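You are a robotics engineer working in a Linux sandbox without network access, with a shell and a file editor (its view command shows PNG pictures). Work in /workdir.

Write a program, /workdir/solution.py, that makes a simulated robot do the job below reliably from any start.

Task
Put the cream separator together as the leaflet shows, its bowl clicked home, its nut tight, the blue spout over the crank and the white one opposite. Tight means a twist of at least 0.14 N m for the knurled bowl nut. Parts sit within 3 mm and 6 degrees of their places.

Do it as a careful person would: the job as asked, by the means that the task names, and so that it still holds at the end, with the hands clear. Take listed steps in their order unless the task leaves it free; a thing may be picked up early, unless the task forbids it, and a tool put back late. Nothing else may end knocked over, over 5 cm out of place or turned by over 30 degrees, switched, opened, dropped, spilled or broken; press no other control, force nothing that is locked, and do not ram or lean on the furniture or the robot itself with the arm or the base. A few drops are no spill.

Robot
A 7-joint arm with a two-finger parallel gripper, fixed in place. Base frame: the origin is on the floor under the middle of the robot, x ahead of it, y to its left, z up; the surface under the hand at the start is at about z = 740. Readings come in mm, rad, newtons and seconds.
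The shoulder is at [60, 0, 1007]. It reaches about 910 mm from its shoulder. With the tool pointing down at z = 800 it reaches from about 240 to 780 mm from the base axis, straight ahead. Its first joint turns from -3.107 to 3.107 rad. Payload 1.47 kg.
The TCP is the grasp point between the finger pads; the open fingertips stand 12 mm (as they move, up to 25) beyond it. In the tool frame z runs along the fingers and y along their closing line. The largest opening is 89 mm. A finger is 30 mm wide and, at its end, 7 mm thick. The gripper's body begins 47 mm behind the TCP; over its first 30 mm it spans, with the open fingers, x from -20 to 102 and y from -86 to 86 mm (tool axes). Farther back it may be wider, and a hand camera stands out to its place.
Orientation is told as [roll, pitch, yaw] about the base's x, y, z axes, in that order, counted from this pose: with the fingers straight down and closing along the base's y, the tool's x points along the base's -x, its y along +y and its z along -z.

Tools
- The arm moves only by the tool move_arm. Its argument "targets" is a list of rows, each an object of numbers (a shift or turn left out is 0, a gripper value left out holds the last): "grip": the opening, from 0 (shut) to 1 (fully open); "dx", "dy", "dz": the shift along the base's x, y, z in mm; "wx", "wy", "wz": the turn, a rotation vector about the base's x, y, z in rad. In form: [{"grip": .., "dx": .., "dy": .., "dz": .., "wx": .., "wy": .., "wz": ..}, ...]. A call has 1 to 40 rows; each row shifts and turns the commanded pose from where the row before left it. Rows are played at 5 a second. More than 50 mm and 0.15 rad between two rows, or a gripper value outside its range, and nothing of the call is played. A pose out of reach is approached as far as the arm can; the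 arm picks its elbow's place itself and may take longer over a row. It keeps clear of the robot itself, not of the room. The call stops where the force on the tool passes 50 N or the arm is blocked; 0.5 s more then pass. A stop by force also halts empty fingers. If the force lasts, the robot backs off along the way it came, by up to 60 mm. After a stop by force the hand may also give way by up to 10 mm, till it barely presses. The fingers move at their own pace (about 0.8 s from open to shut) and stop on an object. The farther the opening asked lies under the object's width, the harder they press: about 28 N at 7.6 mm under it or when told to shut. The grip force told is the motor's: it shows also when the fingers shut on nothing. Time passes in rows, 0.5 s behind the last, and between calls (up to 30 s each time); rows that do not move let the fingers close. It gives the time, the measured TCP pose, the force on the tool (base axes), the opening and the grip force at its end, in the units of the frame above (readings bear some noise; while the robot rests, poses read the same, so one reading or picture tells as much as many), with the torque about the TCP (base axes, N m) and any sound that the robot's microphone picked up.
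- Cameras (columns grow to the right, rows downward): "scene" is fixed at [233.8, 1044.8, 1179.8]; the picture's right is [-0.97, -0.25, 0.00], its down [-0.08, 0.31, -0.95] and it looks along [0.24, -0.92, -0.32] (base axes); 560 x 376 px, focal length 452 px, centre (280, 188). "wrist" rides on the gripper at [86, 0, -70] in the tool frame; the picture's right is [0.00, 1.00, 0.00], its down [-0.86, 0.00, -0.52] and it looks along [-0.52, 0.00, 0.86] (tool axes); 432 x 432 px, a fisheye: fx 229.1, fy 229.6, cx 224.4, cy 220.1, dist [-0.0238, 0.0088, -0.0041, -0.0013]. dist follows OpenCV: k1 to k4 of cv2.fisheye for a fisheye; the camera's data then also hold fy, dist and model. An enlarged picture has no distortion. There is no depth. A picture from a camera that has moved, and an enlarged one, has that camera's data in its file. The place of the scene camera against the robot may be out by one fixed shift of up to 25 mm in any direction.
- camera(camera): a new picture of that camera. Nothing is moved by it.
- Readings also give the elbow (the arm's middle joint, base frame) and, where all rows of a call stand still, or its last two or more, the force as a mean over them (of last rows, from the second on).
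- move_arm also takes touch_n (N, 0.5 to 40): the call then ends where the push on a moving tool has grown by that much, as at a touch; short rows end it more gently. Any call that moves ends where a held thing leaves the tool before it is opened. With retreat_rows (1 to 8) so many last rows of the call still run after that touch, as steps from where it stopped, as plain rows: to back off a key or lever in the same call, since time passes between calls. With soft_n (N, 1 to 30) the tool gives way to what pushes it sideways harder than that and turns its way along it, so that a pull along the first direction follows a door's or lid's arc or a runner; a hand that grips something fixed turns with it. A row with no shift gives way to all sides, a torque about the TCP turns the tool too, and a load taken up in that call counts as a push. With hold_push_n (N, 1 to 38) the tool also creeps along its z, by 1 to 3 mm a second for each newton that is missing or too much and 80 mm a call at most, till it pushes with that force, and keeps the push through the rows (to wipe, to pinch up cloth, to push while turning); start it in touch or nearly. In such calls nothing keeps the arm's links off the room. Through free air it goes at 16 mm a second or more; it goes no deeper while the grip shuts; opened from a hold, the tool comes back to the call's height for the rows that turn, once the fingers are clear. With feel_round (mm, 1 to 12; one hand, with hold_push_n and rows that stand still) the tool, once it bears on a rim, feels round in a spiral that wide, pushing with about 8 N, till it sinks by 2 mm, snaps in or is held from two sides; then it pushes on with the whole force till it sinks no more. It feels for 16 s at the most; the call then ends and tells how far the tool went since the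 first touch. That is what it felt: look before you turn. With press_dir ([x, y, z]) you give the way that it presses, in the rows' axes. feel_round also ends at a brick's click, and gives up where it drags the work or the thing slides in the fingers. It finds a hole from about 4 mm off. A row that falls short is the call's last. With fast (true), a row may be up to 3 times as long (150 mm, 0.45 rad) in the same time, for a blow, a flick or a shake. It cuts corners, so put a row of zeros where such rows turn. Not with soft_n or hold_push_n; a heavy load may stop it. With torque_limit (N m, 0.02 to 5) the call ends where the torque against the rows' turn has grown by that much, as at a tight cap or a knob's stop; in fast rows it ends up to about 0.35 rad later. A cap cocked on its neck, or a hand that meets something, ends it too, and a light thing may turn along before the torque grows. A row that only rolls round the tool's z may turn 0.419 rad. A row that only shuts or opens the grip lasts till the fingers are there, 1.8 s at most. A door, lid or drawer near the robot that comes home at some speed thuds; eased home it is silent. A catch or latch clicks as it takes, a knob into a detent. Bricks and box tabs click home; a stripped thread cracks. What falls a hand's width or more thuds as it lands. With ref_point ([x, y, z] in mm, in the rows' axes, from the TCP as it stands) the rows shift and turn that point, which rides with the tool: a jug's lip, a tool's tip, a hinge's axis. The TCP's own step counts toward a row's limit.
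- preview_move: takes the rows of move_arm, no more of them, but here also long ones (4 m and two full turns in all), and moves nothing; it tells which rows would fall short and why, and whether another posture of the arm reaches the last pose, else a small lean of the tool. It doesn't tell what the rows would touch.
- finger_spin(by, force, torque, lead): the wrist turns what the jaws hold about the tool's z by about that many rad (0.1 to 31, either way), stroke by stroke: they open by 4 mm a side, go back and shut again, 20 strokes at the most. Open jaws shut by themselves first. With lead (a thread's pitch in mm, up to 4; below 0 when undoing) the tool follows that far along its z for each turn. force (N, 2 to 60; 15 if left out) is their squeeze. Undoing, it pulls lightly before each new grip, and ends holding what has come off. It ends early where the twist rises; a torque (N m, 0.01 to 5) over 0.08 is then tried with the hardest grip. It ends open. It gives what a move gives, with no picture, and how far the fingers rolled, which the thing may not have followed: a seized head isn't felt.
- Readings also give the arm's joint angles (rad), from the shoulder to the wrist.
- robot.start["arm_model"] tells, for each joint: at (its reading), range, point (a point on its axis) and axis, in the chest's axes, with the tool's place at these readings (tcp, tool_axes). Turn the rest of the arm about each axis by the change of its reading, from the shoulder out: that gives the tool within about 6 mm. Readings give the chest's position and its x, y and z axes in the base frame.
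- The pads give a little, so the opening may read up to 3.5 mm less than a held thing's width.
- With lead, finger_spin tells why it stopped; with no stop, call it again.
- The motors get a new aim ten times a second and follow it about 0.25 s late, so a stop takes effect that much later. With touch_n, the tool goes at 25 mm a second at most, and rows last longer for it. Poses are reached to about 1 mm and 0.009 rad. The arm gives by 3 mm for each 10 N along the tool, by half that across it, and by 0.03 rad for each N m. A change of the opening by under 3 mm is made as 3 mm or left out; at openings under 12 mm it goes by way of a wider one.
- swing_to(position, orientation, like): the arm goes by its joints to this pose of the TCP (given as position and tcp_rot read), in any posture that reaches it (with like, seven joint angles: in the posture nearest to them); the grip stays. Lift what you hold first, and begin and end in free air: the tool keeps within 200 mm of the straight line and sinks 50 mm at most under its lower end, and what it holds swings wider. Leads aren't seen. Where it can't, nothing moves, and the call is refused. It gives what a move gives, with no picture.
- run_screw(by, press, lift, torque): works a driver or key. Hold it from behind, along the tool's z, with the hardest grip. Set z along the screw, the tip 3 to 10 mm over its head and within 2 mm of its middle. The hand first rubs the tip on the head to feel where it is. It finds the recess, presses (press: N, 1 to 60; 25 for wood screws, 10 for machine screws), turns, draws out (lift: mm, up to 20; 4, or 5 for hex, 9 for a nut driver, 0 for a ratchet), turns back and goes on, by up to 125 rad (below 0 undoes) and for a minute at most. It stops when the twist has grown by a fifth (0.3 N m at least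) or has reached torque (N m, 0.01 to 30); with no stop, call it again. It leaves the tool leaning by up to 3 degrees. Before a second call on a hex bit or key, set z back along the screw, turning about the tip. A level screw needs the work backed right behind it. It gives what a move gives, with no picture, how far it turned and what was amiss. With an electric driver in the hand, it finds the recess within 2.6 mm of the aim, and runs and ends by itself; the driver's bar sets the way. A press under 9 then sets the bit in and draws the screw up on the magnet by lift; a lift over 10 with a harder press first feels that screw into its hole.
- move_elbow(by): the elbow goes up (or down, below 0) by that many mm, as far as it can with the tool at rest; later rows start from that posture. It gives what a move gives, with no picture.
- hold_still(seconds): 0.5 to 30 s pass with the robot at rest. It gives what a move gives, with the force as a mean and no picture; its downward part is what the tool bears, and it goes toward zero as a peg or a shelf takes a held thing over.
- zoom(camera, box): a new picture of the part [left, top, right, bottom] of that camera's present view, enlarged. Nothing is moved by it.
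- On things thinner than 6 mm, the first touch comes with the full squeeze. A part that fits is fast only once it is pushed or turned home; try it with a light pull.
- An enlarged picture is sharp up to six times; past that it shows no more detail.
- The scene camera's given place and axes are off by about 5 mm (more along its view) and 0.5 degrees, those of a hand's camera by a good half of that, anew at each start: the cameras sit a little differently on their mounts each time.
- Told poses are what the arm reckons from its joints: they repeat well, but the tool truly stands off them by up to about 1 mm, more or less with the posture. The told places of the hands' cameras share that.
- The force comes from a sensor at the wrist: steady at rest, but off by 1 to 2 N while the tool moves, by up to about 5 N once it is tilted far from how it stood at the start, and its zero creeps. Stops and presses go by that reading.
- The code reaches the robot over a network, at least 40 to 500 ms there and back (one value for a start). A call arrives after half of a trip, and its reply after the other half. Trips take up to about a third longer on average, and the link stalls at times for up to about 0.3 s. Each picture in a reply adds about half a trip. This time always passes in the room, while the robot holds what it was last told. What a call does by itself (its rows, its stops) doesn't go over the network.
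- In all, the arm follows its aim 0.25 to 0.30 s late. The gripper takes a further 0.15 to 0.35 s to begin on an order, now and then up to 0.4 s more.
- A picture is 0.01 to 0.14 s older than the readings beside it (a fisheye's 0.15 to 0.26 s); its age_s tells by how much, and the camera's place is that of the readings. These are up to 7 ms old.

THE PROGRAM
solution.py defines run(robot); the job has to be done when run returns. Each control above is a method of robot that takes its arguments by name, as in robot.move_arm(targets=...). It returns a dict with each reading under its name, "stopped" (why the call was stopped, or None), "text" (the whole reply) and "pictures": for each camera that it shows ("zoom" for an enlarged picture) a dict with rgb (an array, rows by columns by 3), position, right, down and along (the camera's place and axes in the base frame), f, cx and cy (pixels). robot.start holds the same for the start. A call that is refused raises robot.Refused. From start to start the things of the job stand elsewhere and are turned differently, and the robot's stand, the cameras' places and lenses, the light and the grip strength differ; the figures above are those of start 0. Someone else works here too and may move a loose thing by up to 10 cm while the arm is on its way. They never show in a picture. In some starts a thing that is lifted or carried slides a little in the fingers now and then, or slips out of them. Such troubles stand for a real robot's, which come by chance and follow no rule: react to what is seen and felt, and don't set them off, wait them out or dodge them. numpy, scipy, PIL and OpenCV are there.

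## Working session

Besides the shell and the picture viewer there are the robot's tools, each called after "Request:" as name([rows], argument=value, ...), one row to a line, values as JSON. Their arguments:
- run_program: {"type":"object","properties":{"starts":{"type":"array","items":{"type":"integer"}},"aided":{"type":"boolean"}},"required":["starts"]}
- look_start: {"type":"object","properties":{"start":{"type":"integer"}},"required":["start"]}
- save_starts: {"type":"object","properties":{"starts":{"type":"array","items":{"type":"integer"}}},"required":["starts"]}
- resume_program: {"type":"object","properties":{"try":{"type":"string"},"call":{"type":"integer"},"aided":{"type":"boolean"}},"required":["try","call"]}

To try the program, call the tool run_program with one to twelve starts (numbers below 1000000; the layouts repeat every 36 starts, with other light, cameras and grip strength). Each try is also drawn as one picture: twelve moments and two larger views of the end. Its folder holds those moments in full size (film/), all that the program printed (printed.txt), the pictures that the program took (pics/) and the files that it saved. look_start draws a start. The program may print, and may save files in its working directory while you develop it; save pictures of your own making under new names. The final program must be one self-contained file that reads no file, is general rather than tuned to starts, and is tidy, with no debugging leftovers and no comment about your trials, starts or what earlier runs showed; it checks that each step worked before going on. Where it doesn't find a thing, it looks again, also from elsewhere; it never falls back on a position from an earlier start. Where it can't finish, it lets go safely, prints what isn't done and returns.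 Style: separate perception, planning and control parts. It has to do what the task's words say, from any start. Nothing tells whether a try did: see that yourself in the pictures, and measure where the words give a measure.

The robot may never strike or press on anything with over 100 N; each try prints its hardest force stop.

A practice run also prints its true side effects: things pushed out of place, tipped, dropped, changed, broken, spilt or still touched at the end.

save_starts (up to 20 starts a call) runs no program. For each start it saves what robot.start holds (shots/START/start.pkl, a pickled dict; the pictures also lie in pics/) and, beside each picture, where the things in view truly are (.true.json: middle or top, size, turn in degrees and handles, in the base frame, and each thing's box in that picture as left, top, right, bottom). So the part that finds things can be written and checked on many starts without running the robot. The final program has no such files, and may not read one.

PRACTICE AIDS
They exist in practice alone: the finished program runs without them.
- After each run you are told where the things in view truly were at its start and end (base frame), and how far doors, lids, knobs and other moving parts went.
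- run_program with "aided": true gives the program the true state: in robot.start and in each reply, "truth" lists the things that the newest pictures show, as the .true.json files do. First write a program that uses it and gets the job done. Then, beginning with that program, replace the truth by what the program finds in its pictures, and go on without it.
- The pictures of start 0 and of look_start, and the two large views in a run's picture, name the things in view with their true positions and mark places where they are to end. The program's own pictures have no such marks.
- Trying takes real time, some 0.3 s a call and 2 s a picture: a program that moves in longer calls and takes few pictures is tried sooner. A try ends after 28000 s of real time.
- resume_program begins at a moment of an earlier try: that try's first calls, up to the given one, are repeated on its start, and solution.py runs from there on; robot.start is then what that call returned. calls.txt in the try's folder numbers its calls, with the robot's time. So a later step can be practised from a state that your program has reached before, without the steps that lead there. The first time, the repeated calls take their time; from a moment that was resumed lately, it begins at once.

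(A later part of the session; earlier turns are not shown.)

```bash
cd /workdir && cat dev/src/10_geometry.py dev/src/20_models.py
```

```text
import math
import time
from collections import Counter, namedtuple

import cv2
import numpy as np
from scipy.spatial.transform import Rotation

# ======================================================================== geometry
# Lengths are in mm, angles in rad, forces in N; places are in the robot's base frame.

UP = np.array([0.0, 0.0, 1.0])
TOOL_DOWN = np.diag([-1.0, 1.0, -1.0])


def turn(vector):
    return Rotation.from_rotvec(vector).as_matrix()


def turn_vector(matrix):
    return Rotation.from_matrix(matrix).as_rotvec()


def unit(v):
    return v / np.maximum(np.linalg.norm(v, axis=-1, keepdims=True), 1e-9)


def level(angle):
    """The horizontal unit vector of this bearing."""
    return np.array([math.cos(angle), math.sin(angle), 0.0])


def bearing(v):
    return math.atan2(v[1], v[0])


def wrap(angle):
    return (angle + math.pi) % (2 * math.pi) - math.pi


def apart(a, b):
    """The horizontal distance between two places."""
    return math.hypot(a[0] - b[0], a[1] - b[1])


def turn_onto(a, b):
    """The least rotation that brings the unit vector a onto b."""
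    axis = np.cross(a, b)
    if np.linalg.norm(axis) < 1e-9 and a @ b < 0:
        axis = np.cross(a, [0.6, 0.8, 0.0])
    return turn(unit(axis) * math.atan2(np.linalg.norm(np.cross(a, b)), a @ b))


class Pose:
    """A rigid placement: the origin p and the axes R (as columns)."""

    def __init__(self, p, R=None):
        self.p = np.array(p, float)
        self.R = np.eye(3) if R is None else np.array(R, float)

    def __matmul__(self, other):
        return Pose(self.p + self.R @ other.p, self.R @ other.R)

    def inverse(self):
        return Pose(-self.R.T @ self.p, self.R.T)

    def apply(self, points):
        return np.asarray(points, float) @ self.R.T + self.p

    def shifted(self, by):
        return Pose(self.p + by, self.R)

    def turned(self, rotation):
        """The same place with the axes turned by a rotation of the base frame."""
        return Pose(self.p, rotation @ self.R)

    @property
    def axis(self):
        return self.R[:, 2]

    @property
    def tilt(self):
        return math.acos(np.clip(self.R[2, 2], -1, 1))


def tool_axes(heading):
    """The tool pointing down, with its x (the camera's side) along this bearing."""
    return turn(UP * (heading + math.pi)) @ TOOL_DOWN


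def lean(toward, angle):
    """The rotation that swings downward fingers toward this bearing."""
    return turn(-angle * level(toward + math.pi / 2))


# ======================================================================== the things

class Shape:
    """A turned part. Its profile runs from the foot up the outside and down the inside, as rows
    (radius, height, whether that rim shows as an edge, colour of the face that follows).
    Attachments are other shapes fixed to it, each with its pose."""

    def __init__(self, rows, attachments=()):
        self.profile = np.array([row[:2] for row in rows] + [rows[0][:2]], float)
        self.rims = [i for i, row in enumerate(rows) if row[2]]
        self.colours = [row[3] for row in rows]
        self.attachments = attachments
        self.radius, self.height = self.profile.max(0)

    def hides(self, points, eye):
        """Which points the part itself hides from the eye (all in the part's frame)."""
        start, along = self.profile[:-1], np.diff(self.profile, axis=0)
        length = np.linalg.norm(along, axis=1)
        along = along / length[:, None]
        nr, nz = along[:, 1] + 1e-4, -along[:, 0]
        p, d = points[:, None], unit(eye - points)[:, None]
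        h = nr * start[:, 0] + nz * (start[:, 1] - p[..., 2])
        a = nr ** 2 * (d[..., :2] ** 2).sum(-1) - (nz * d[..., 2]) ** 2 + 1e-18
        b = nr ** 2 * (p[..., :2] * d[..., :2]).sum(-1) + h * nz * d[..., 2]
        c = nr ** 2 * (p[..., :2] ** 2).sum(-1) - h ** 2
        root = np.sqrt(np.maximum(b * b - a * c, 0))
        hidden = np.zeros(len(points), bool)
        for t in ((root - b) / a, (-root - b) / a):
            hit = p + t[..., None] * d
            r, z = np.hypot(hit[..., 0], hit[..., 1]) - start[:, 0], hit[..., 2] - start[:, 1]
            s = r * along[:, 0] + z * along[:, 1]
            hidden |= ((t > 0.8) & (s >= 0) & (s <= length) & (np.abs(r * nr + z * nz) < 0.02)).any(1)
        return hidden

    def edges(self, eye, step):
        """Points and tangents along the rims and the side outlines that the eye sees."""
        points, tangents = [np.zeros((0, 3))], [np.zeros((0, 3))]
        for r, z in self.profile[self.rims]:
            a = np.linspace(0, 2 * math.pi, int(np.clip(2 * math.pi * r / step, 16, 180 / step)), endpoint=False)
            points.append(np.c_[r * np.cos(a), r * np.sin(a), np.full(len(a), z)])
            tangents.append(np.c_[-np.sin(a), np.cos(a), 0 * a])
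        for (r0, z0), (r1, z1) in zip(self.profile[:-1], self.profile[1:]):
            if z1 - z0 < 5 or min(r0, r1) == 0:
                continue
            cosine = (r0 + (eye[2] - z0) * (r1 - r0) / (z1 - z0)) / max(math.hypot(eye[0], eye[1]), 1e-6)
            if abs(cosine) < 0.9:
                count = int(np.clip((z1 - z0) / step * math.hypot(*unit(eye)[:2]), 1, 24))
                share = (np.arange(count)[:, None] + 0.5) / count
                for side in (-1, 1):
                    out = level(bearing(eye) + side * math.acos(cosine))
                    low, high = r0 * out + z0 * UP, r1 * out + z1 * UP
                    points.append(low + share * (high - low))
                    tangents.append(np.tile(unit(high - low), (count, 1)))
        for shape, pose in self.attachments:
            p, t = shape.edges(pose.inverse().apply(eye), step)
            points.append(pose.apply(p))
            tangents.append(t @ pose.R.T)
        points, tangents = np.vstack(points), np.vstack(tangents)
        seen = ~self.hides(points, eye)
        return points[seen], tangents[seen]

    def patches(self, eye):
        """Points spread over the coloured faces that the eye sees, by colour."""
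        found = {}
        for (r0, z0), (r1, z1), colour in zip(self.profile[:-1], self.profile[1:], self.colours):
            if colour:
                i = np.arange(12)
                share = 0.2 + 0.6 * i / 11
                r = r0 + share * (r1 - r0)
                points = np.c_[r * np.cos(2.4 * i), r * np.sin(2.4 * i), z0 + share * (z1 - z0)]
                found.setdefault(colour, []).append(points)
        for shape, pose in self.attachments:
            for colour, points in shape.patches(pose.inverse().apply(eye)).items():
                found.setdefault(colour, []).append(pose.apply(points))
        found = {colour: np.vstack(points) for colour, points in found.items()}
        found = {colour: points[~self.hides(points, eye)] for colour, points in found.items()}
        return {colour: points for colour, points in found.items() if len(points)}

    def distance(self, points):
        """How far points (in the part's frame) lie from the part; below zero inside it."""
        start, along = self.profile[:-1], np.diff(self.profile, axis=0)
        offset = np.c_[np.hypot(points[:, 0], points[:, 1]), points[:, 2]][:, None] - start
        share = np.clip((offset * along).sum(2) / (along ** 2).sum(1), 0, 1)
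        distance = np.linalg.norm(offset - share[..., None] * along, axis=2).min(1)
        across = offset[..., 1] / (along[:, 1] + 1e-9)
        crossings = ((across >= 0) & (across < 1) & (across * along[:, 0] > offset[..., 0])).sum(1)
        distance = np.where(crossings % 2, -distance, distance)
        for shape, pose in self.attachments:
            distance = np.minimum(distance, shape.distance(pose.inverse().apply(points)))
        return distance

    def skin(self):
        """Points spread over the part's rims."""
        a = np.linspace(0, 2 * math.pi, 16, endpoint=False)
        points = [np.c_[r * np.cos(a), r * np.sin(a), np.full(16, z)] for r, z in self.profile[:-1] if r > 0]
        return np.vstack(points + [pose.apply(shape.skin()) for shape, pose in self.attachments])

    def lowest(self, R):
        """How far the part reaches under its origin when it is turned by R."""
        r, z = self.profile.T
        return float(np.max(r * math.hypot(R[2, 0], R[2, 1]) - z * R[2, 2]))


class Block:
    """A box that stands on its origin, as an obstacle."""

    def __init__(self, length, width, height):
        self.half = np.array([length, width, height]) / 2

    def distance(self, points):
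        beyond = np.abs(points - UP * self.half[2]) - self.half
        return np.linalg.norm(np.maximum(beyond, 0), axis=1) + np.minimum(beyond.max(1), 0)


def rod(start, end, radii, colour):
    """An attachment: a plain rod between two points of a part."""
    start, end = np.array(start, float), np.array(end, float)
    length = float(np.linalg.norm(end - start))
    shape = Shape([(0, 0, 0, None), (radii[0], 0, 0, colour), (radii[1], length, 0, None), (0, length, 0, None)])
    return shape, Pose(start, turn_onto(UP, unit(end - start)))


BOLT = Shape([(0, 0, 0, None), (4.5, 0, 0, None), (4.5, 1.5, 1, "steel"), (0, 1.5, 0, None)])
BODY_ROWS = [(0, 0, 0, None), (45, 0, 0, None), (45, 10, 0, None), (33, 30, 0, None), (33, 90, 0, None), (56, 107.5, 0, "red"),
             (56, 135, 1, None), (53.3, 135, 1, None), (52, 134, 0, "red"), (52, 115, 0, "red"), (11, 115, 0, None),
             (11, 123, 1, None), (5, 123, 0, None), (5, 139, 1, None), (3, 141, 1, None), (0, 141, 0, None)]
WHITE_ROWS = [(50, 0, 0, None), (51, 7.5, 0, None), (56, 7.5, 1, "white"), (56, 45.7, 1, "white"), (53, 46, 0, None),
              (51.9, 44.6, 1, None), (52, 29, 0, None), (48, 29, 0, "white"), (31.1, 47.4, 1, None),
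              (31, 45, 0, None), (46, 27, 0, None), (46, 0, 0, None)]
BLUE_ROWS = [(50, 0, 0, None), (51, 7.5, 0, None), (56, 7.5, 1, "blue"), (56.1, 33, 1, None), (53.2, 33.2, 1, None),
             (52, 32, 1, "blue"), (52, 12, 0, None), (48, 12, 0, "blue"), (23.3, 29.4, 1, None), (23.2, 27, 0, None),
             (46, 10, 0, None), (46, 0, 0, None)]

SHAPES = {
    "body": Shape(BODY_ROWS),
    "base": Shape([(5.3, 0, 0, None), (36, 0, 1, None), (36, 10, 1, "steel"), (29.5, 10, 0, None),
                   (29.5, 14, 1, "steel"), (9, 14, 0, None), (9, 66, 1, None), (8, 67, 1, None), (4, 67, 0, None),
                   (4, 82, 0, None), (3, 83, 1, None), (0, 83, 0, None), (0, 19, 0, None), (5.3, 19, 0, None)]),
    "ring": Shape([(35, 0, 1, None), (35, 3, 1, "orange"), (30.1, 3, 1, None), (30.1, 0, 0, None)]),
    "carrier": Shape([(26, 0, 0, None), (26, 2.5, 1, "steel"), (16.5, 12, 1, "steel"), (12.5, 12, 0, None),
                      (12.5, 41.5, 0, None), (11.2, 44, 1, None), (9.5, 44, 1, None), (9.5, 0, 0, None)]),
    "disc": Shape([(27, 0, 0, None), (27, 1.5, 1, "steel"), (16.5, 12, 1, "steel"), (13.9, 12, 1, None),
                   (13.2, 11.2, 0, None), (13.2, 9.5, 0, None), (16, 9.5, 0, None), (25.5, 0, 0, None)]),
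    "top disc": Shape([(27, 0, 0, None), (27, 1.5, 1, "brass"), (16.5, 12, 1, None), (15.5, 12, 0, "brass"),
                       (15.5, 25, 1, None), (13.1, 25, 1, None), (13.1, 9.5, 0, None), (16, 9.5, 0, None),
                       (25.5, 0, 0, None)]),
    "hood": Shape([(34, 0, 1, None), (34, 31.6, 1, "steel"), (19.4, 46.1, 1, None), (19.4, 57.1, 1, "steel"),
                   (9.6, 57.1, 1, None), (9.6, 52, 0, None), (17, 52, 0, None), (17, 45, 0, None), (31, 31, 0, None),
                   (31, 0, 0, None)]),
    "nut": Shape([(12, 0, 0, None), (12, 2.5, 0, None), (15.6, 2.5, 1, "brass"), (15.6, 14.5, 1, "brass"),
                  (4.25, 14.5, 1, None), (4.25, 0, 0, None)]),
    "white spout": Shape(WHITE_ROWS),
    "blue spout": Shape(BLUE_ROWS),
    "chamber": Shape([(50, 0, 0, None), (51, 7, 0, None), (56, 7, 0, None), (56, 10.2, 1, "steel"),
                      (43.8, 10.2, 0, None), (43.8, 47.2, 1, None), (41, 47.2, 1, None), (40, 46.2, 1, None),
                      (40, 23.2, 0, "steel"), (2.7, 23.2, 1, None), (2.7, 20, 0, None), (46, 7, 0, None)]),
    "float": Shape([(0, 0, 0, None), (30, 0, 0, None), (35, 2, 0, None), (35, 6.2, 1, "brass"), (6.5, 9, 0, None),
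                    (6.5, 20.2, 1, None), (5.5, 21.2, 1, None), (0, 21.2, 0, None)]),
    "tank": Shape([(7, 0, 0, None), (39, 0, 0, None), (39, 8, 0, None), (46, 9, 0, None), (72.6, 39.2, 1, None),
                   (79.3, 87, 1, None), (77.5, 88, 0, None), (75, 88, 1, "steel"), (69, 40, 0, "steel"),
                   (44, 12, 1, None), (10.9, 12, 0, None), (10.9, 32, 1, None), (7.9, 32, 1, None), (7, 30, 0, None)]),
    "plug": Shape([(0, 0, 0, None), (5.8, 0, 0, None), (5.8, 22, 0, "brass"), (5.8, 88, 0, None), (10.8, 88, 1, "black"),
                   (10.8, 100.7, 1, None), (8, 105, 0, "black"), (0, 105, 0, None)]),
}

# The same things with what shows how they are turned: the crank and the tubes lie along their x.
MARKED = {
    "body": Shape(BODY_ROWS, [(BOLT, Pose([x, y, 9.5])) for x in (-56, 56) for y in (-46, 46)]
                  + [rod((58, 0, 65), (84, 0, 65), (8, 8), "black")]),
    "white spout": Shape(WHITE_ROWS, [rod((58, 0, 36), (124, 0, 34), (9, 7), "white")]),
    "blue spout": Shape(BLUE_ROWS, [rod((58, 0, 20), (124, 0, 15), (8, 6), "blue")]),
}

# The same things with all that the hand has to keep clear of.
OUTLINES = dict(MARKED, body=Shape(BODY_ROWS, [(Block(140, 116, 11), Pose([0, 0, 0])),
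                                               (Block(56, 60, 100), Pose([32, 0, 0])),
                                               (Block(30, 20, 76), Pose([72, 0, 0])),
                                               (Block(50, 28, 32), Pose([108, 0, 0]))]))

# How high over the table a part's foot is while it waits on its peg or stand.
REST_HEIGHT = {"ring": 12.0, "disc": 25.0, "top disc": 25.0, "plug": 12.0}
TABLE_Z = 740.0
DISC_COUNT = 7
```

```bash
cd /workdir && cat dev/src/30_vision.py dev/src/40_survey.py
```

```text
# ======================================================================== perception: pictures and fits

MOUNT = Pose([86.0, 0.0, -70.0], Rotation.from_matrix(
    np.array([[0, 1, 0], [-0.8555, 0, -0.5178], [-0.5178, 0, 0.8555]]).T).as_matrix())


def finger_reach(gap):
    """How far the fingertips stand beyond the TCP; they swing forward as they shut."""
    return math.sqrt(55.0 ** 2 - (gap / 2 - 9.0) ** 2) - 30.0


def sample(image, uv, method=cv2.INTER_LINEAR):
    flat = np.clip(uv.reshape(-1, 2), -9, 9999)
    block = np.zeros((len(flat) // 256 + 1, 256, 2), np.float32)
    block.reshape(-1, 2)[:len(flat)] = flat
    values = cv2.remap(image, block, None, method, borderMode=cv2.BORDER_REPLICATE)
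    return values.reshape(-1, *image.shape[2:])[:len(flat)].reshape(uv.shape[:-1] + image.shape[2:])


def ramp(values, low, high):
    return np.clip((values - low) / (high - low), 0, 1)


class Rig:
    """What is known of the wrist camera: the fixed offset of its told poses from the arm's,
    how it really sits on its mount, and how the table's wood looks to it."""

    def __init__(self):
        self.offset = np.zeros(6)
        self.seat = Pose([0, 0, 0])
        self.woods = []

    def mount_pose(self, told):
        return Pose(told.p - self.offset[:3], turn(-self.offset[3:]) @ told.R)


class Picture:
    """An undistorted picture of the wrist camera (whose x is right, y down and z along)."""

    def __init__(self, data, rig, tool, gap):
        self.rgb, self.rig, self.gap = np.asarray(data["rgb"]), rig, gap
        self.f, self.centre = data["f"], np.array([data["cx"], data["cy"]]) - 0.5
        axes = np.array([data["right"], data["down"], data["along"]], float).T
        self.told = Pose(data["position"], Rotation.from_matrix(axes).as_matrix())
        expected = tool @ MOUNT
        self.offset = np.r_[self.told.p - expected.p, turn_vector(self.told.R @ expected.R.T)]
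        self.place()
        self.tone = cv2.GaussianBlur(np.sqrt(self.rgb.astype(np.float32) + 8), (0, 0), 0.9)
        self.cache = {}

    def place(self):
        """Sets the camera's and the tool's pose by the rig's present calibration."""
        mount = self.rig.mount_pose(self.told)
        self.camera, self.tool = mount @ self.rig.seat, mount @ MOUNT.inverse()

    def project(self, points, camera=None):
        camera = camera or self.camera
        local = (points - camera.p) @ camera.R
        return self.centre + self.f * local[..., :2] / np.maximum(local[..., 2:], 1e-3)

    def normals(self, points, tangents):
        along = unit(self.project(points + 0.1 * tangents) - self.project(points))
        return np.stack([-along[..., 1], along[..., 0]], -1)

    def scale(self, point):
        """Pixels for each mm at this place."""
        return self.f / max((point - self.camera.p) @ self.camera.axis, 1.0)

    def finger_depths(self):
        """For each pixel, how far along the view a finger is met."""
        if "fingers" not in self.cache:
            rows, columns = np.mgrid[:self.rgb.shape[0]:2, :self.rgb.shape[1]:2]
            camera = self.tool.inverse() @ self.camera
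            rays = np.dstack([(np.dstack([columns, rows]) - self.centre) / self.f, np.ones(rows.shape)]) @ camera.R.T
            tip, half, depths = finger_reach(self.gap), self.gap / 2, np.full(rows.shape, 1e4, np.float32)
            for side in (-1, 1):
                for outer, end in ((half + 9, tip + 0.5), (half + 24, tip - 30)):
                    a = (np.array([-16, side * (half - 0.3), -60]) - camera.p) / (rays + 1e-9)
                    b = (np.array([16, side * outer, end]) - camera.p) / (rays + 1e-9)
                    enter = np.minimum(a, b).max(-1)
                    depths = np.where(enter < np.maximum(a, b).min(-1), np.minimum(enter, depths), depths)
            depths = cv2.resize(cv2.erode(depths.astype(np.float32), np.ones((2, 2))), self.rgb.shape[1::-1],
                                interpolation=cv2.INTER_NEAREST)
            self.cache["fingers"] = np.pad(depths[4:-4, 4:-4], 4)
        return self.cache["fingers"]

    def shows(self, points):
        """Which points lie inside the picture and not behind a finger."""
        depth = (points - self.camera.p) @ self.camera.axis
        return (depth > 10) & (depth < sample(self.finger_depths(), self.project(points), cv2.INTER_NEAREST))

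    def probe(self, image, points, shifts):
        """An image's values at the points (columns) under each of the shifts (rows), and which are in view."""
        own, moved = np.float32((points - self.camera.p) @ self.camera.R), np.float32(shifts @ self.camera.R)
        x, y, depth = (np.add.outer(moved[:, k], own[:, k]) for k in range(3))
        scale = np.float32(self.f) / np.maximum(depth, np.float32(10))
        u, v = x * scale + np.float32(self.centre[0]), y * scale + np.float32(self.centre[1])
        seen = (depth > 10) & (depth < cv2.remap(self.finger_depths(), u, v, cv2.INTER_NEAREST))
        return cv2.remap(image, u, v, cv2.INTER_LINEAR), seen

    def grain(self, blur):
        """Where thin edges lie and how they run (as cos and sin of twice their normal's angle)."""
        blur = round(max(blur, 1.0) * 2) / 2
        if "edges" not in self.cache:
            gx, gy = cv2.Sobel(self.tone, -1, 1, 0) / 8, cv2.Sobel(self.tone, -1, 0, 1) / 8
            field = np.dstack([(gx * gx - gy * gy).sum(2), (2 * gx * gy).sum(2)])
            power = np.linalg.norm(field, axis=2) + 1e-9
            ridge = (power / cv2.dilate(power, np.ones((3, 3)))) ** 2
            self.cache["edges"] = field * (ridge / (power + 0.15 ** 2))[..., None]
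        if blur not in self.cache:
            self.cache[blur] = cv2.GaussianBlur(self.cache["edges"], (0, 0), blur) * (1.6 * blur)
        return self.cache[blur]

    def tints(self):
        """Each pixel's log ratios red/green and blue/green, and its log brightness."""
        if "tints" not in self.cache:
            light = np.log(cv2.GaussianBlur(self.rgb.astype(np.float32), (0, 0), 1.0) + 6)
            self.cache["tints"] = np.dstack([light[..., 0] - light[..., 1], light[..., 2] - light[..., 1],
                                             light.max(2)])
        return self.cache["tints"]

    def colour(self, name):
        """How well each pixel goes with a named colour (0 to 1), judged against the table's wood."""
        if name not in self.cache:
            red, blue, light = np.moveaxis(self.tints() - np.median(self.rig.woods, axis=0), 2, 0)
            neutral = ramp(blue - red, 0.08, 0.2) * ramp(blue - red, 1.0, 0.75)
            rules = {
                "steel": lambda: neutral * ramp(light, -1.9, -1.5),
                "white": lambda: neutral * ramp(light, -0.35, -0.1),
                "black": lambda: ramp(light, -0.7, -1.1) * ramp(blue - red, -0.2, 0.0),
                "blue": lambda: ramp(blue - red, 0.7, 1.0),
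                "brass": lambda: ramp(blue, -0.35, -0.6) * ramp(red + 0.8 * blue, 0.2, 0.0),
                "orange": lambda: ramp(red, 0.3, 0.5) * ramp(blue, -0.05, -0.2) * ramp(red + 0.8 * blue, -0.1, 0.1),
                "red": lambda: ramp(red, 0.2, 0.4) * ramp(blue, -0.15, 0.05),
                "wood": lambda: ramp(blue - red, 0.2, 0.1) * ramp(np.abs(red + 0.8 * blue), 0.2, 0.1),
            }
            self.cache[name] = rules[name]().astype(np.float32)
        return self.cache[name]

    def nearest_edges(self, points, tangents, spread):
        """For each model point: the likeliest edge point across it, the normal, and how clear that edge is."""
        uv, normal = self.project(points), self.normals(points, tangents)
        along = normal[:, ::-1] * [1, -1]
        steps = np.arange(-int(2.5 * spread + 3), int(2.5 * spread + 3) + 1)
        line = uv[:, None] + steps[:, None] * normal[:, None]
        tone = sum(sample(self.tone, line + k * along[:, None]) for k in (-2, 0, 2)) / 3
        slope = np.linalg.norm(tone[:, 2:] - tone[:, :-2], axis=2) / 2
        middle = slope[:, 1:-1]
        worth = ((middle >= slope[:, :-2]) & (middle > slope[:, 2:])) * middle / (middle + 0.15)
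        worth = worth * np.exp(-0.5 * (steps[2:-2] / spread) ** 2)
        best = worth.argmax(1)
        a, b, c = (slope[np.arange(len(best)), best + k] for k in range(3))
        offset = steps[best + 2] + np.clip(0.5 * (a - c) / np.minimum(a - 2 * b + c, -1e-6), -0.5, 0.5)
        return uv + offset[:, None] * normal, normal, (worth.max(1) > 0) * b ** 2 / (b ** 2 + 0.1 ** 2)


def edge_model(shape, pose, picture, step):
    """The edges of a part at this pose that its own body does not hide, in the base frame."""
    points, tangents = shape.edges(pose.inverse().apply(picture.camera.p), step)
    return pose.apply(points), tangents @ pose.R.T


def match(shape, pose, shifts, pictures, tolerance):
    """For each shift of the pose: how well the part's edges and its colours agree with the pictures,
    and how many pictures' worth of it is in view."""
    edge, colour, edge_count, colour_count = np.zeros((4, len(shifts)))
    for picture in pictures:
        if not picture.shows(pose.apply([0, 0, shape.height / 2]) + shifts).any() and len(pictures) > 1:
            continue
        points, tangents = edge_model(shape, pose, picture, max(3.0, 2.5 * tolerance))
        if len(points) < 10:
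            continue
        nx, ny = np.float32(picture.normals(points, tangents).T)
        grain, seen = picture.probe(picture.grain(tolerance * picture.scale(pose.p)), points, shifts)
        agreement = np.clip(grain[..., 0] * (nx * nx - ny * ny) + grain[..., 1] * 2 * nx * ny, -1, 1)
        edge += (agreement * seen).mean(1)
        edge_count += seen.mean(1)
        patches = shape.patches(pose.inverse().apply(picture.camera.p))
        for name, spots in patches.items():
            likeness, seen = picture.probe(picture.colour(name), pose.apply(spots), shifts)
            colour += (likeness * seen).mean(1) / len(patches)
            colour_count += seen.mean(1) / len(patches)
    colour = np.where(colour_count > 0.05, colour / np.maximum(colour_count, 0.05), 0.5)
    return edge / np.maximum(edge_count, 0.8), colour, edge_count


def square(reach, step):
    """Horizontal shifts on a grid."""
    line = np.arange(-reach, reach + step / 2, step)
    return np.stack(np.meshgrid(line, line, [0.0]), -1).reshape(-1, 3)


def best_shift(shape, pose, shifts, pictures, tolerance):
    """The best of the shifted poses, and its score."""
    edge, colour, _ = match(shape, pose, shifts, pictures, tolerance)
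    score = edge * (0.25 + 0.75 * colour)
    return pose.shifted(shifts[score.argmax()]), float(score.max())


def solve_edges(residuals, weights, x, slack, scale):
    """One robust step for parameters x that are expected within their slack of zero."""
    free = np.flatnonzero(slack)
    r = residuals(x)
    jacobian = np.array([(residuals(x + np.eye(len(x))[k] * slack[k] * 1e-3) - r) * 1e3 for k in free]).T
    step = np.zeros(len(free))
    for _ in range(6):
        w = weights / (1 + ((r + jacobian @ step) / scale) ** 2) / (2 * scale) ** 2
        step = -np.linalg.solve(jacobian.T @ (jacobian * w[:, None]) + np.eye(len(free)),
                                jacobian.T @ (w * r) + x[free] / slack[free])
    x = x.copy()
    x[free] += step * slack[free]
    return x


def observe(shape, pose, picture, spread):
    """Model points (in the part's frame) with the picture's edges that are nearest to them."""
    points, tangents = edge_model(shape, pose, picture, 1.5)
    seen = picture.shows(points)
    points, tangents = points[seen], tangents[seen]
    return (pose.inverse().apply(points),) + picture.nearest_edges(points, tangents, spread)


def fit(shape, pose, pictures, slack, reach=1.5):
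    """Refines a pose on the pictures' edges. Slack holds how far it may be off (three shifts, three turns);
    reach is how far edges are looked for. Gives the pose and the share of the edges that were found."""
    slack, pivot = np.array(slack, float), pose.apply([0, 0, shape.height / 2])

    def moved(x):
        rotation = turn(x[3:])
        return Pose(pivot + x[:3] + rotation @ (pose.p - pivot), rotation @ pose.R)

    def residuals(x):
        at = moved(x)
        return np.concatenate([((picture.project(at.apply(local)) - found) * normal).sum(1)
                               for picture, (local, found, normal, _) in zip(pictures, seen)])

    x = np.zeros(6)
    widest = max(reach * np.median([picture.scale(pivot) for picture in pictures]), 2.0)
    for spread in np.geomspace(widest, 1.5, 5):
        seen = [observe(shape, moved(x), picture, spread) for picture in pictures]
        weights = np.concatenate([entry[3] for entry in seen])
        if len(weights) < 20:
            return pose, 0.0
        x = solve_edges(residuals, weights, x, slack, 0.5 * spread)
    return moved(x), float(np.mean(weights * np.exp(-0.5 * (residuals(x) / 1.3) ** 2)))


def calibrate(rig, shape, pose, pictures):
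    """Finds how the camera sits on its mount from pictures of one upright thing, taken from several sides.
    Gives that thing's pose and the share of its edges that were found."""
    rig.offset = np.mean([picture.offset for picture in pictures], axis=0)
    mounts = [rig.mount_pose(picture.told) for picture in pictures]
    slack = np.r_[20, 20, 0, 3, 3, 3, [0.005] * 3, [0.12] * (3 * len(pictures))]

    def cameras(x):
        seat = Pose(x[3:6], turn(x[6:9]))
        return [(mount @ seat).shifted(x[9 + 3 * k:12 + 3 * k]) for k, mount in enumerate(mounts)]

    def residuals(x):
        return np.concatenate([((picture.project(pose.apply(local) + x[:3], camera) - found) * normal).sum(1)
                               for picture, camera, (local, found, normal, _) in zip(pictures, cameras(x), seen)])

    x = np.zeros(len(slack))
    seen = []
    for picture in pictures:
        picture.place()
        alone, _ = best_shift(shape, pose, square(12, 1.0), [picture], 0.7)
        alone, _ = fit(shape, alone, [picture], [5, 5, 5, 0, 0, 0])
        seen.append(observe(shape, alone, picture, 1.5))
    for spread in (12, 4, 2, 1.5, 1.5):
        weights = np.concatenate([entry[3] for entry in seen])
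        x = solve_edges(residuals, weights, x, slack, 0.5 * spread)
        if spread < 4:
            for picture, camera in zip(pictures, cameras(x)):
                picture.camera = camera
            seen = [observe(shape, pose.shifted(x[:3]), picture, spread) for picture in pictures]
    weights = np.concatenate([entry[3] for entry in seen])
    rig.seat = Pose(x[3:6], turn(x[6:9]))
    return pose.shifted(x[:3]), float(np.mean(weights * np.exp(-0.5 * (residuals(x) / 1.3) ** 2)))



# ======================================================================== perception: finding things on the table

Thing = namedtuple("Thing", "kind pose score")

LEAST_SCORE = 0.13
LEANS = [turn(angle * level(k * math.pi / 5)) for angle in (0.22, 0.38) for k in range(10)]


def work_area(step):
    """Places on the table that the arm can serve."""
    x, y = np.meshgrid(np.arange(220, 960, step), np.arange(-720, 760, step))
    return np.c_[x.ravel(), y.ravel(), np.full(x.size, TABLE_Z)]


def learn_wood(picture):
    """Notes the commonest tint over the work area, which is the bare table's."""
    places = work_area(6.0)
    places = places[picture.shows(places) & (places[:, 0] > 340) & (np.abs(places[:, 1]) < 560)]
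    tints = sample(picture.tints(), picture.project(places))
    warm = tints[(tints[:, 0] - tints[:, 1] > 0.15) & (tints[:, 2] > 4.2)]
    if len(warm) > 300:
        picture.rig.woods.append(np.median(warm, axis=0))


class Ground:
    """A map of the table's top: where bare wood shows, and how far each place is from what stands
    round the parts (the walls, the leaflet, a jug). As an obstacle, all that counts as high."""

    STEP = 4.0
    CORNER = np.array([0.0, -1000.0])

    def __init__(self, pictures):
        x, y = np.meshgrid(*(self.CORNER[k] + self.STEP * np.arange(n) for k, n in enumerate((290, 500))))
        self.places = np.dstack([x, y, np.full(x.shape, TABLE_Z)])
        wood = np.max([picture.shows(self.places) * sample(picture.colour("wood"), picture.project(self.places))
                       for picture in pictures], axis=0)
        self.bare = cv2.medianBlur(np.uint8(wood > 0.5), 5)
        self.room = None

    def at(self, field, points):
        return sample(field, (points[..., :2] - self.CORNER) / self.STEP)

    def wood_round(self, thing):
        """The share of bare wood on a circle round a thing."""
        circle = (SHAPES[thing.kind].radius + 16) * np.array([level(a) for a in np.arange(24) * math.pi / 12])
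        return float(self.at(np.float32(self.bare), middle_of(thing) + circle).mean())

    def fence_off(self, things):
        """Takes as taboo whatever is neither bare wood, nor one of the things, nor the robot's own side."""
        free = (self.bare > 0) | ((self.places[..., 0] < 400) & (np.abs(self.places[..., 1]) < 520))
        for thing in things:
            reach = SHAPES[thing.kind].radius + (40 if thing.kind == "body" else 15)
            free |= np.linalg.norm((self.places - middle_of(thing))[..., :2], axis=2) < reach
        taboo = cv2.morphologyEx(np.uint8(~free), cv2.MORPH_OPEN, cv2.getStructuringElement(cv2.MORPH_ELLIPSE, (9, 9)))
        self.room = self.STEP * (cv2.distanceTransform(1 - taboo, cv2.DIST_L2, 5)
                                 - 0.3 * cv2.distanceTransform(taboo, cv2.DIST_L2, 5))

    def distance(self, points):
        return self.at(self.room, points)


def rack_under(things):
    """The board that the discs and the plug wait on, as an obstacle."""
    pegs = np.float32([thing.pose.p[:2] for thing in things if thing.kind in ("disc", "top disc", "plug")])
    (x, y), (length, width), degrees = cv2.minAreaRect(pegs)
    return Block(length + 82, width + 82, 12), Pose([x, y, TABLE_Z], turn(UP * math.radians(degrees)))


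def resting(shape, R, floor, place):
    """The pose of a part that is turned by R and rests at the floor's height, its middle over this place."""
    middle = R @ [0, 0, shape.height / 2]
    return Pose([place[0] - middle[0], place[1] - middle[1], floor + shape.lowest(R)], R)


def middle_of(thing):
    return thing.pose.apply([0, 0, SHAPES[thing.kind].height / 2])


def search(kind, R, floor, pictures, places, step, count):
    """Tries a part, turned by R and resting at the floor's height, at the places; gives the best few."""
    shape, found, peaks = SHAPES[kind], [], []
    cells = np.floor(places[:, :2] / 70).astype(int) @ [1000, 1]
    for cell in np.unique(cells):
        members = places[cells == cell]
        middle = members.mean(0)
        found.append(best_shift(shape, resting(shape, R, floor, middle), members - middle, pictures, 0.6 * step))
    for pose, score in sorted(found, key=lambda entry: -entry[1]):
        if score > 0.04 and len(peaks) < count and all(apart(pose.p, other.pose.p) > 15 for other in peaks):
            peaks.append(Thing(kind, *best_shift(shape, pose, square(step + 1, 1.0), pictures, 1.0)))
    return peaks


def best_lean(thing, pictures):
    """The same part propped up on something low at one side, where that fits the pictures better."""
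    shape = SHAPES[thing.kind]
    tries = [best_shift(shape, resting(shape, R, TABLE_Z, middle_of(thing)), square(12, 2.0), pictures, 1.2)
             for R in LEANS]
    pose, _ = max(tries, key=lambda entry: entry[1])
    pose, _ = fit(shape, pose, pictures, [3, 3, 1, 0.1, 0.1, 0])
    pose, score = best_shift(shape, pose, square(1, 1.0), pictures, 1.0)
    return Thing(thing.kind, pose, score) if score > 1.1 * thing.score and pose.tilt > 0.08 else thing


def with_turn(thing, pictures):
    """The same thing with its crank or tube turned as the pictures show."""
    marks = MARKED.get(thing.kind)
    if marks is None:
        return thing
    scores, turns = [], np.linspace(-math.pi, math.pi, 180, endpoint=False)
    for angle in turns:
        pose = Pose(thing.pose.p, turn_onto(UP, thing.pose.axis) @ turn(UP * angle))
        edge, colour, _ = np.mean([match(shape, pose @ at, np.zeros((1, 3)), pictures, 1.5)
                                   for shape, at in marks.attachments], axis=0)
        scores.append(edge + 0.5 * colour)
    pose = Pose(thing.pose.p, turn_onto(UP, thing.pose.axis) @ turn(UP * turns[np.argmax(scores)]))
    return thing._replace(pose=fit(marks, pose, pictures, [0.3, 0.3, 0, 0, 0, 0.05])[0])


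def overlap(a, b):
    return apart(middle_of(a), middle_of(b)) < max(SHAPES[a.kind].radius, SHAPES[b.kind].radius)


def choose(candidates, wanted, known):
    """The best candidates that overlap neither each other nor known things, as many of a kind as are wanted."""
    chosen = []
    for thing in sorted(candidates, key=lambda thing: -thing.score):
        room = wanted[thing.kind] - sum(other.kind == thing.kind for other in chosen)
        if room > 0 and thing.score > LEAST_SCORE and not any(overlap(thing, other) for other in chosen + known):
            chosen.append(thing)
    return chosen


def survey(pictures, ground, wanted, known=()):
    """Finds the wanted things (a count for each kind) in the pictures, beside those that are known."""
    places, known, candidates = work_area(5.0), list(known), []
    places = places[np.any([picture.shows(places) for picture in pictures], axis=0)]
    for kind in wanted:
        floor = TABLE_Z + REST_HEIGHT.get(kind, 0)
        candidates += search(kind, np.eye(3), floor, pictures, places, 5.0, 24 if kind == "carrier" else 14)
    candidates = [thing._replace(score=thing.score * min(1, 0.3 + 2 * ground.wood_round(thing)))
                  for thing in candidates]
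    others = choose([thing for thing in candidates if thing.kind != "carrier"], wanted, known)
    free = [thing for thing in candidates
            if thing.kind == "carrier" and not any(overlap(thing, other) for other in others + known)]
    candidates += [best_lean(thing, pictures) for thing in sorted(free, key=lambda thing: -thing.score)[:4]]
    return [with_turn(thing, pictures) for thing in choose(candidates, wanted, known)]


def is_gone(thing, pictures):
    """Whether the pictures show a thing's place without it."""
    edge, _, count = match(SHAPES[thing.kind], thing.pose, square(3, 1.0), pictures, 1.0)
    return count.max() > 0.7 and edge.max() < 0.5 * min(thing.score, 0.4)
```

```bash
cd /workdir && cat dev/src/50_planning.py dev/src/60_control.py
```

```text
# ======================================================================== planning

class ArmModel:
    """The arm's joints, to tell what it reaches and in which posture (with the elbow up)."""

    MOVED = [0, 1, 3, 4, 5, 6]

    def __init__(self, start):
        model, chest = start["arm_model"], np.array(start["chest position"])
        self.zero, self.limits = np.array(model["at"]), np.array(model["range"])
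        self.points, self.axes = np.array(model["point"]) + chest, unit(np.array(model["axis"]))
        self.tool = Pose(np.array(model["tcp"]) + chest, np.array(model["tool_axes"]).T)
        self.shoulder = self.points[1]

    def outward(self, place):
        """The bearing of a place from the shoulder."""
        return bearing(place - self.shoulder)

    def forward(self, joints):
        """The tool's pose at these joint angles, and each joint's point and axis."""
        moved, points, axes = Pose([0, 0, 0]), [], []
        for point, axis, rotation in zip(self.points, self.axes, turn(self.axes * (joints - self.zero)[:, None])):
            points.append(moved.apply(point))
            axes.append(moved.R @ axis)
            moved = moved @ Pose(point - rotation @ point, rotation)
        return moved @ self.tool, np.array(points), np.array(axes)

    def solve(self, pose):
        """The joint angles that give this pose with room to spare, or None."""
        outward = self.outward(pose.p)
        joints = np.array([outward, 0.3, 0, 1.6, 0, 1.3, wrap(outward - bearing(pose.R[:, 0]))])
        for _ in range(30):
            tool, points, axes = self.forward(joints)
            error = np.r_[pose.p - tool.p, 300 * turn_vector(pose.R @ tool.R.T)]
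            if np.linalg.norm(error) < 0.5:
                inside = np.all(joints > self.limits[:, 0] + 0.1) and np.all(joints < self.limits[:, 1] - 0.1)
                return joints if inside and joints[3] > 0.6 else None
            jacobian = np.c_[np.cross(axes, tool.p - points), 300 * axes].T[:, self.MOVED]
            step = np.linalg.solve(jacobian.T @ jacobian + 100 * np.eye(6), jacobian.T @ error)
            joints[self.MOVED] += step * min(1, 0.5 / np.abs(step).max())
        return None

    def reaches(self, *poses):
        return all(self.solve(pose) is not None for pose in poses)


def lattice(xs, ys, zs):
    return np.stack(np.meshgrid(xs, ys, zs), -1).reshape(-1, 3).astype(float)


def hand_points(gap):
    """Points over the hand at this opening, in the tool's frame."""
    tip, half = finger_reach(gap), gap / 2
    finger = np.vstack([lattice([-15, -5, 5, 15], [0, 7], [0, -14, -28, -41]), lattice([-7, 7], [14], [-12, -26, -41]),
                        lattice([-14, 0, 14], [20], [-48]), lattice([-7, 7], [32], [-58]),
                        lattice([-7, 7], [46], [-68, -85])]) + [0, half, tip]
    return np.vstack([finger, finger * [1, -1, 1],
                      lattice(np.linspace(-25, 25, 5), np.linspace(-52, 52, 9), [-46]),
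                      lattice([-32, 0, 32], [-52, -26, 0, 26, 52], [-75, -110, -155]),
                      lattice([-60, -45], [-18, 0, 18], [-75, -118]),
                      lattice([75, 92, 108], [-16, 0, 16], [-62, -100]), lattice([55], [0], [-105]),
                      lattice([-45, 0, 45], [-45, 0, 45], [-200, -280])])


def clearance(points, obstacles):
    return min(float(solid.distance(pose.inverse().apply(points)).min()) for solid, pose in obstacles)


# How each part is taken: the height of the fingertips over its foot, its width there, how much wider the
# fingers come down, and for a part that is pinched by its wall that wall's radius and slope.
Grip = namedtuple("Grip", "tips width spare wall slope", defaults=(0.0, 0.0))
GRIPS = {
    "base": Grip(24, 18, 22),
    "ring": Grip(-3, 70, 14),
    "carrier": Grip(18, 25, 16),
    "disc": Grip(-3, 54, 12),
    "top disc": Grip(13.5, 31, 14),
    "hood": Grip(12, 68, 16),
    "nut": Grip(3.5, 31, 14),
    "white spout": Grip(38, 6, 7, 53),
    "blue spout": Grip(20, 6, 7, 53),
    "chamber": Grip(28, 6, 9, 40.5),
    "float": Grip(10.5, 13, 16),
    "tank": Grip(58, 5, 12, 73, 0.14),
    "plug": Grip(84, 21.6, 18),
}
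HOVER = 55.0


def grasp_pose(thing, heading, tip, side):
    """The tool's pose that takes a thing with the camera toward the heading, the fingers tipped that way
    by an angle, and (for a wall) the thing's middle to that side of them."""
    grip, upright = GRIPS[thing.kind], turn_onto(UP, thing.pose.axis)
    out = level(heading + side * math.pi / 2)
    R = lean(bearing(-out), grip.slope) @ lean(heading, tip) @ tool_axes(heading)
    end = grip.wall * out + UP * (grip.tips + 15 * math.sin(abs(tip))) + 6 * math.sin(tip) * level(heading)
    return Pose(thing.pose.p, upright) @ Pose(end - R[:, 2] * finger_reach(grip.width), R)


def hover_pose(thing, grasp):
    """Where the tool waits over a grasp, with the thing in full view."""
    return grasp.shifted(thing.pose.axis * (SHAPES[thing.kind].height - GRIPS[thing.kind].tips + HOVER))


def plan_grasp(model, thing, obstacles, usable):
    """The (heading, tip, side) that takes a thing with most room for the hand and least tipping,
    among those that the arm reaches and that usable (given the part's pose in the tool's frame) accepts."""
    grip, outward = GRIPS[thing.kind], model.outward(thing.pose.p)
    hand = hand_points(grip.width + grip.spare)
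    marks = [(shape, thing.pose @ at) for shape, at in MARKED.get(thing.kind, SHAPES[thing.kind]).attachments]
    near = [(solid, pose) for solid, pose in obstacles if solid.distance(pose.inverse().apply([thing.pose.p]))[0] < 260]
    options = []
    for heading in outward + np.linspace(-2.75, 2.75, 23):
        for tip in (0, 0.15, 0.3, 0.45, 0.6, -0.15, -0.3):
            for side in ((1, -1) if grip.wall else (0,)):
                grasp = grasp_pose(thing, heading, tip, side)
                points = np.vstack([grasp.apply(hand) + thing.pose.axis * rise for rise in (0, 25, 55)])
                room = clearance(points, near + marks) if near + marks else math.inf
                worth = min(room, 8) + 0.25 * min(room, 30) - 12 * abs(tip) - 3 * (tip != 0) - abs(heading - outward)
                if points[:, 2].min() > TABLE_Z + 2:
                    options.append((worth, room, (heading, tip, side)))
    for _, room, choice in sorted(options, reverse=True):
        grasp = grasp_pose(thing, *choice)
        if model.reaches(grasp, hover_pose(thing, grasp)) and usable(grasp.inverse() @ thing.pose):
            return choice, room
    return None, -math.inf


def plan_route(model, start, goal, load, height, obstacles):
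    """Two poses, high enough and drawn in toward the shoulder as far as needed, between which the arm can swing
    with its load (points in the tool's frame) over the given height and clear of the obstacles."""
    def waypoint(pose, radius):
        inward = max(0.0, apart(pose.p, model.shoulder) - radius) * level(model.outward(pose.p))
        return pose.shifted(UP * max(0.0, height - pose.apply(load)[:, 2].min()) - inward)

    best = (-math.inf, None)
    for radius in (620, 540, 460, 380):
        ends = [waypoint(start, radius), waypoint(goal, radius)]
        first, last = (model.solve(end) for end in ends)
        if first is not None and last is not None:
            path = [model.forward(first + share * (last - first))[0] for share in np.linspace(0, 1, 25)]
            room = clearance(np.vstack([pose.apply(load) for pose in path]), obstacles)
            best = max(best, (room, ends), key=lambda entry: entry[0])
            if room > 20:
                break
    return best[1]


def plan_free_spot(model, ground, radius, obstacles, toward):
    """A place on the bare table, in easy reach, with much room for a part and the hand."""
    places = ground.places[::3, ::3].reshape(-1, 3)
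    wood = ground.at(ground.STEP * cv2.distanceTransform(ground.bare, cv2.DIST_L2, 5), places)
    reach = np.linalg.norm((places - model.shoulder)[:, :2], axis=1)
    places = places[(wood > radius + 15) & (reach < 660) & (places[:, 0] > 410) & (np.abs(places[:, 1]) < 520)]
    room = np.min([solid.distance(pose.inverse().apply(places + UP * rise))
                   for solid, pose in obstacles for rise in (10, 90)], axis=0)
    worth = np.minimum(room - radius, 70) - 0.03 * np.linalg.norm(places - toward, axis=1)
    return places[worth.argmax()] if len(places) else None


# ======================================================================== control: the arm and its camera

class Trouble(Exception):
    """A step that cannot be done."""


class Arm:
    """Moves the tool and keeps track of where it is told to be (aim) and where it is (pose)."""

    OPENING = 88.8

    def __init__(self, robot):
        self.robot, self.model = robot, ArmModel(robot.start)
        self.read(robot.start)
        self.aim = self.pose

    def read(self, reply):
        self.pose = Pose(reply["position"], Rotation.from_euler("xyz", reply["tcp_rot"]).as_matrix() @ TOOL_DOWN)
        self.gap, self.force = reply["finger_gap"], np.array(reply["ft_force"], float)
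        self.reply, self.settled = reply, False
        return reply

    def swing(self, goal):
        """Goes to a pose by the joints, through free air."""
        joints = self.model.solve(goal)
        if joints is None:
            raise Trouble("a pose is out of reach")
        angles = Rotation.from_matrix(goal.R @ TOOL_DOWN).as_euler("xyz")
        self.read(self.robot.swing_to(position=goal.p.tolist(), orientation=angles.tolist(), like=joints.tolist()))
        self.aim = goal
        if np.linalg.norm(self.pose.p - goal.p) > 8:
            self.aim = self.pose
            raise Trouble("the arm was stopped on its way")

    def move(self, goal, step=40.0, gap=None, rest=0, **options):
        """Goes straight to a pose, in rows of this length; tells whether it got there without a stop."""
        shift, rotation = goal.p - self.aim.p, turn_vector(goal.R @ self.aim.R.T)
        count = int(np.clip(math.ceil(max(np.linalg.norm(shift) / step, np.linalg.norm(rotation) / 0.12)), 1, 40 - rest))
        row = dict(zip(("dx", "dy", "dz", "wx", "wy", "wz"), (np.r_[shift, rotation] / count).tolist()))
        if gap is not None:
            row["grip"] = float(np.clip(gap / self.OPENING, 0, 1))
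        reply = self.read(self.robot.move_arm(targets=[row] * count + [{"dz": 0.0}] * rest, **options))
        if not reply["stopped"]:
            self.aim = goal
        elif "row's line" in reply["stopped"]:
            share = np.clip((self.pose.p - self.aim.p) @ shift / max(shift @ shift, 1e-9), 0, 1)
            self.aim = Pose(self.aim.p + share * shift, turn(share * rotation) @ self.aim.R)
        else:
            self.aim = self.pose
        return not reply["stopped"]

    def shift(self, by, **options):
        return self.move(self.aim.shifted(by), **options)

    def settle_at(self, goal):
        """Brings the tool exactly to a pose near by, making up for what the arm falls short."""
        self.move(goal)
        for _ in range(3):
            error = goal.p - self.pose.p
            if np.linalg.norm(error[:2]) < 0.4:
                break
            self.shift(error)

    def set_gap(self, gap):
        self.move(self.aim, gap=gap, rest=1)


class Eye:
    """Takes enlarged pictures with the wrist camera."""

    def __init__(self, robot, arm):
        self.robot, self.arm, self.rig = robot, arm, Rig()
        self.lens = robot.start["pictures"]["wrist"]
        self.size = np.array(np.shape(self.lens["rgb"])[1::-1])

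    def zoom(self, middle, half):
        if not self.arm.settled:
            time.sleep(0.3)
            self.arm.settled = True
        middle = np.clip(middle, half, self.size - half)
        box = [int(round(v)) for v in (*(middle - half), *(middle + half))]
        data = self.robot.zoom(camera="wrist", box=box)["pictures"]["zoom"]
        return Picture(data, self.rig, self.arm.pose, self.arm.gap)

    def look_ahead(self):
        """A wide picture of what lies before the fingers."""
        return self.zoom(np.array([self.lens["cx"], self.lens["cy"] - 25]), np.array([110, 110]))

    def look_at(self, points, margin):
        """A picture that shows these points and so many mm round them, as far as they lie before the camera."""
        lens, local = self.lens, (self.arm.pose @ MOUNT).inverse().apply(points)
        angle = np.arctan2(np.linalg.norm(local[:, :2], axis=1), local[:, 2])[:, None]
        bent = angle * (1 + sum(k * angle ** (2 * n + 2) for n, k in enumerate(lens["dist"])))
        spots = bent * unit(local[:, :2]) * [lens["f"], lens["fy"]]
        border = lens["f"] * margin / np.linalg.norm(local.mean(0))
        low, high = np.maximum(spots.min(0) - border, [-160, -160]), np.minimum(spots.max(0) + border, [160, 75])
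        return self.zoom([lens["cx"], lens["cy"]] + (low + high) / 2, np.maximum((high - low) / 2, 36))
```

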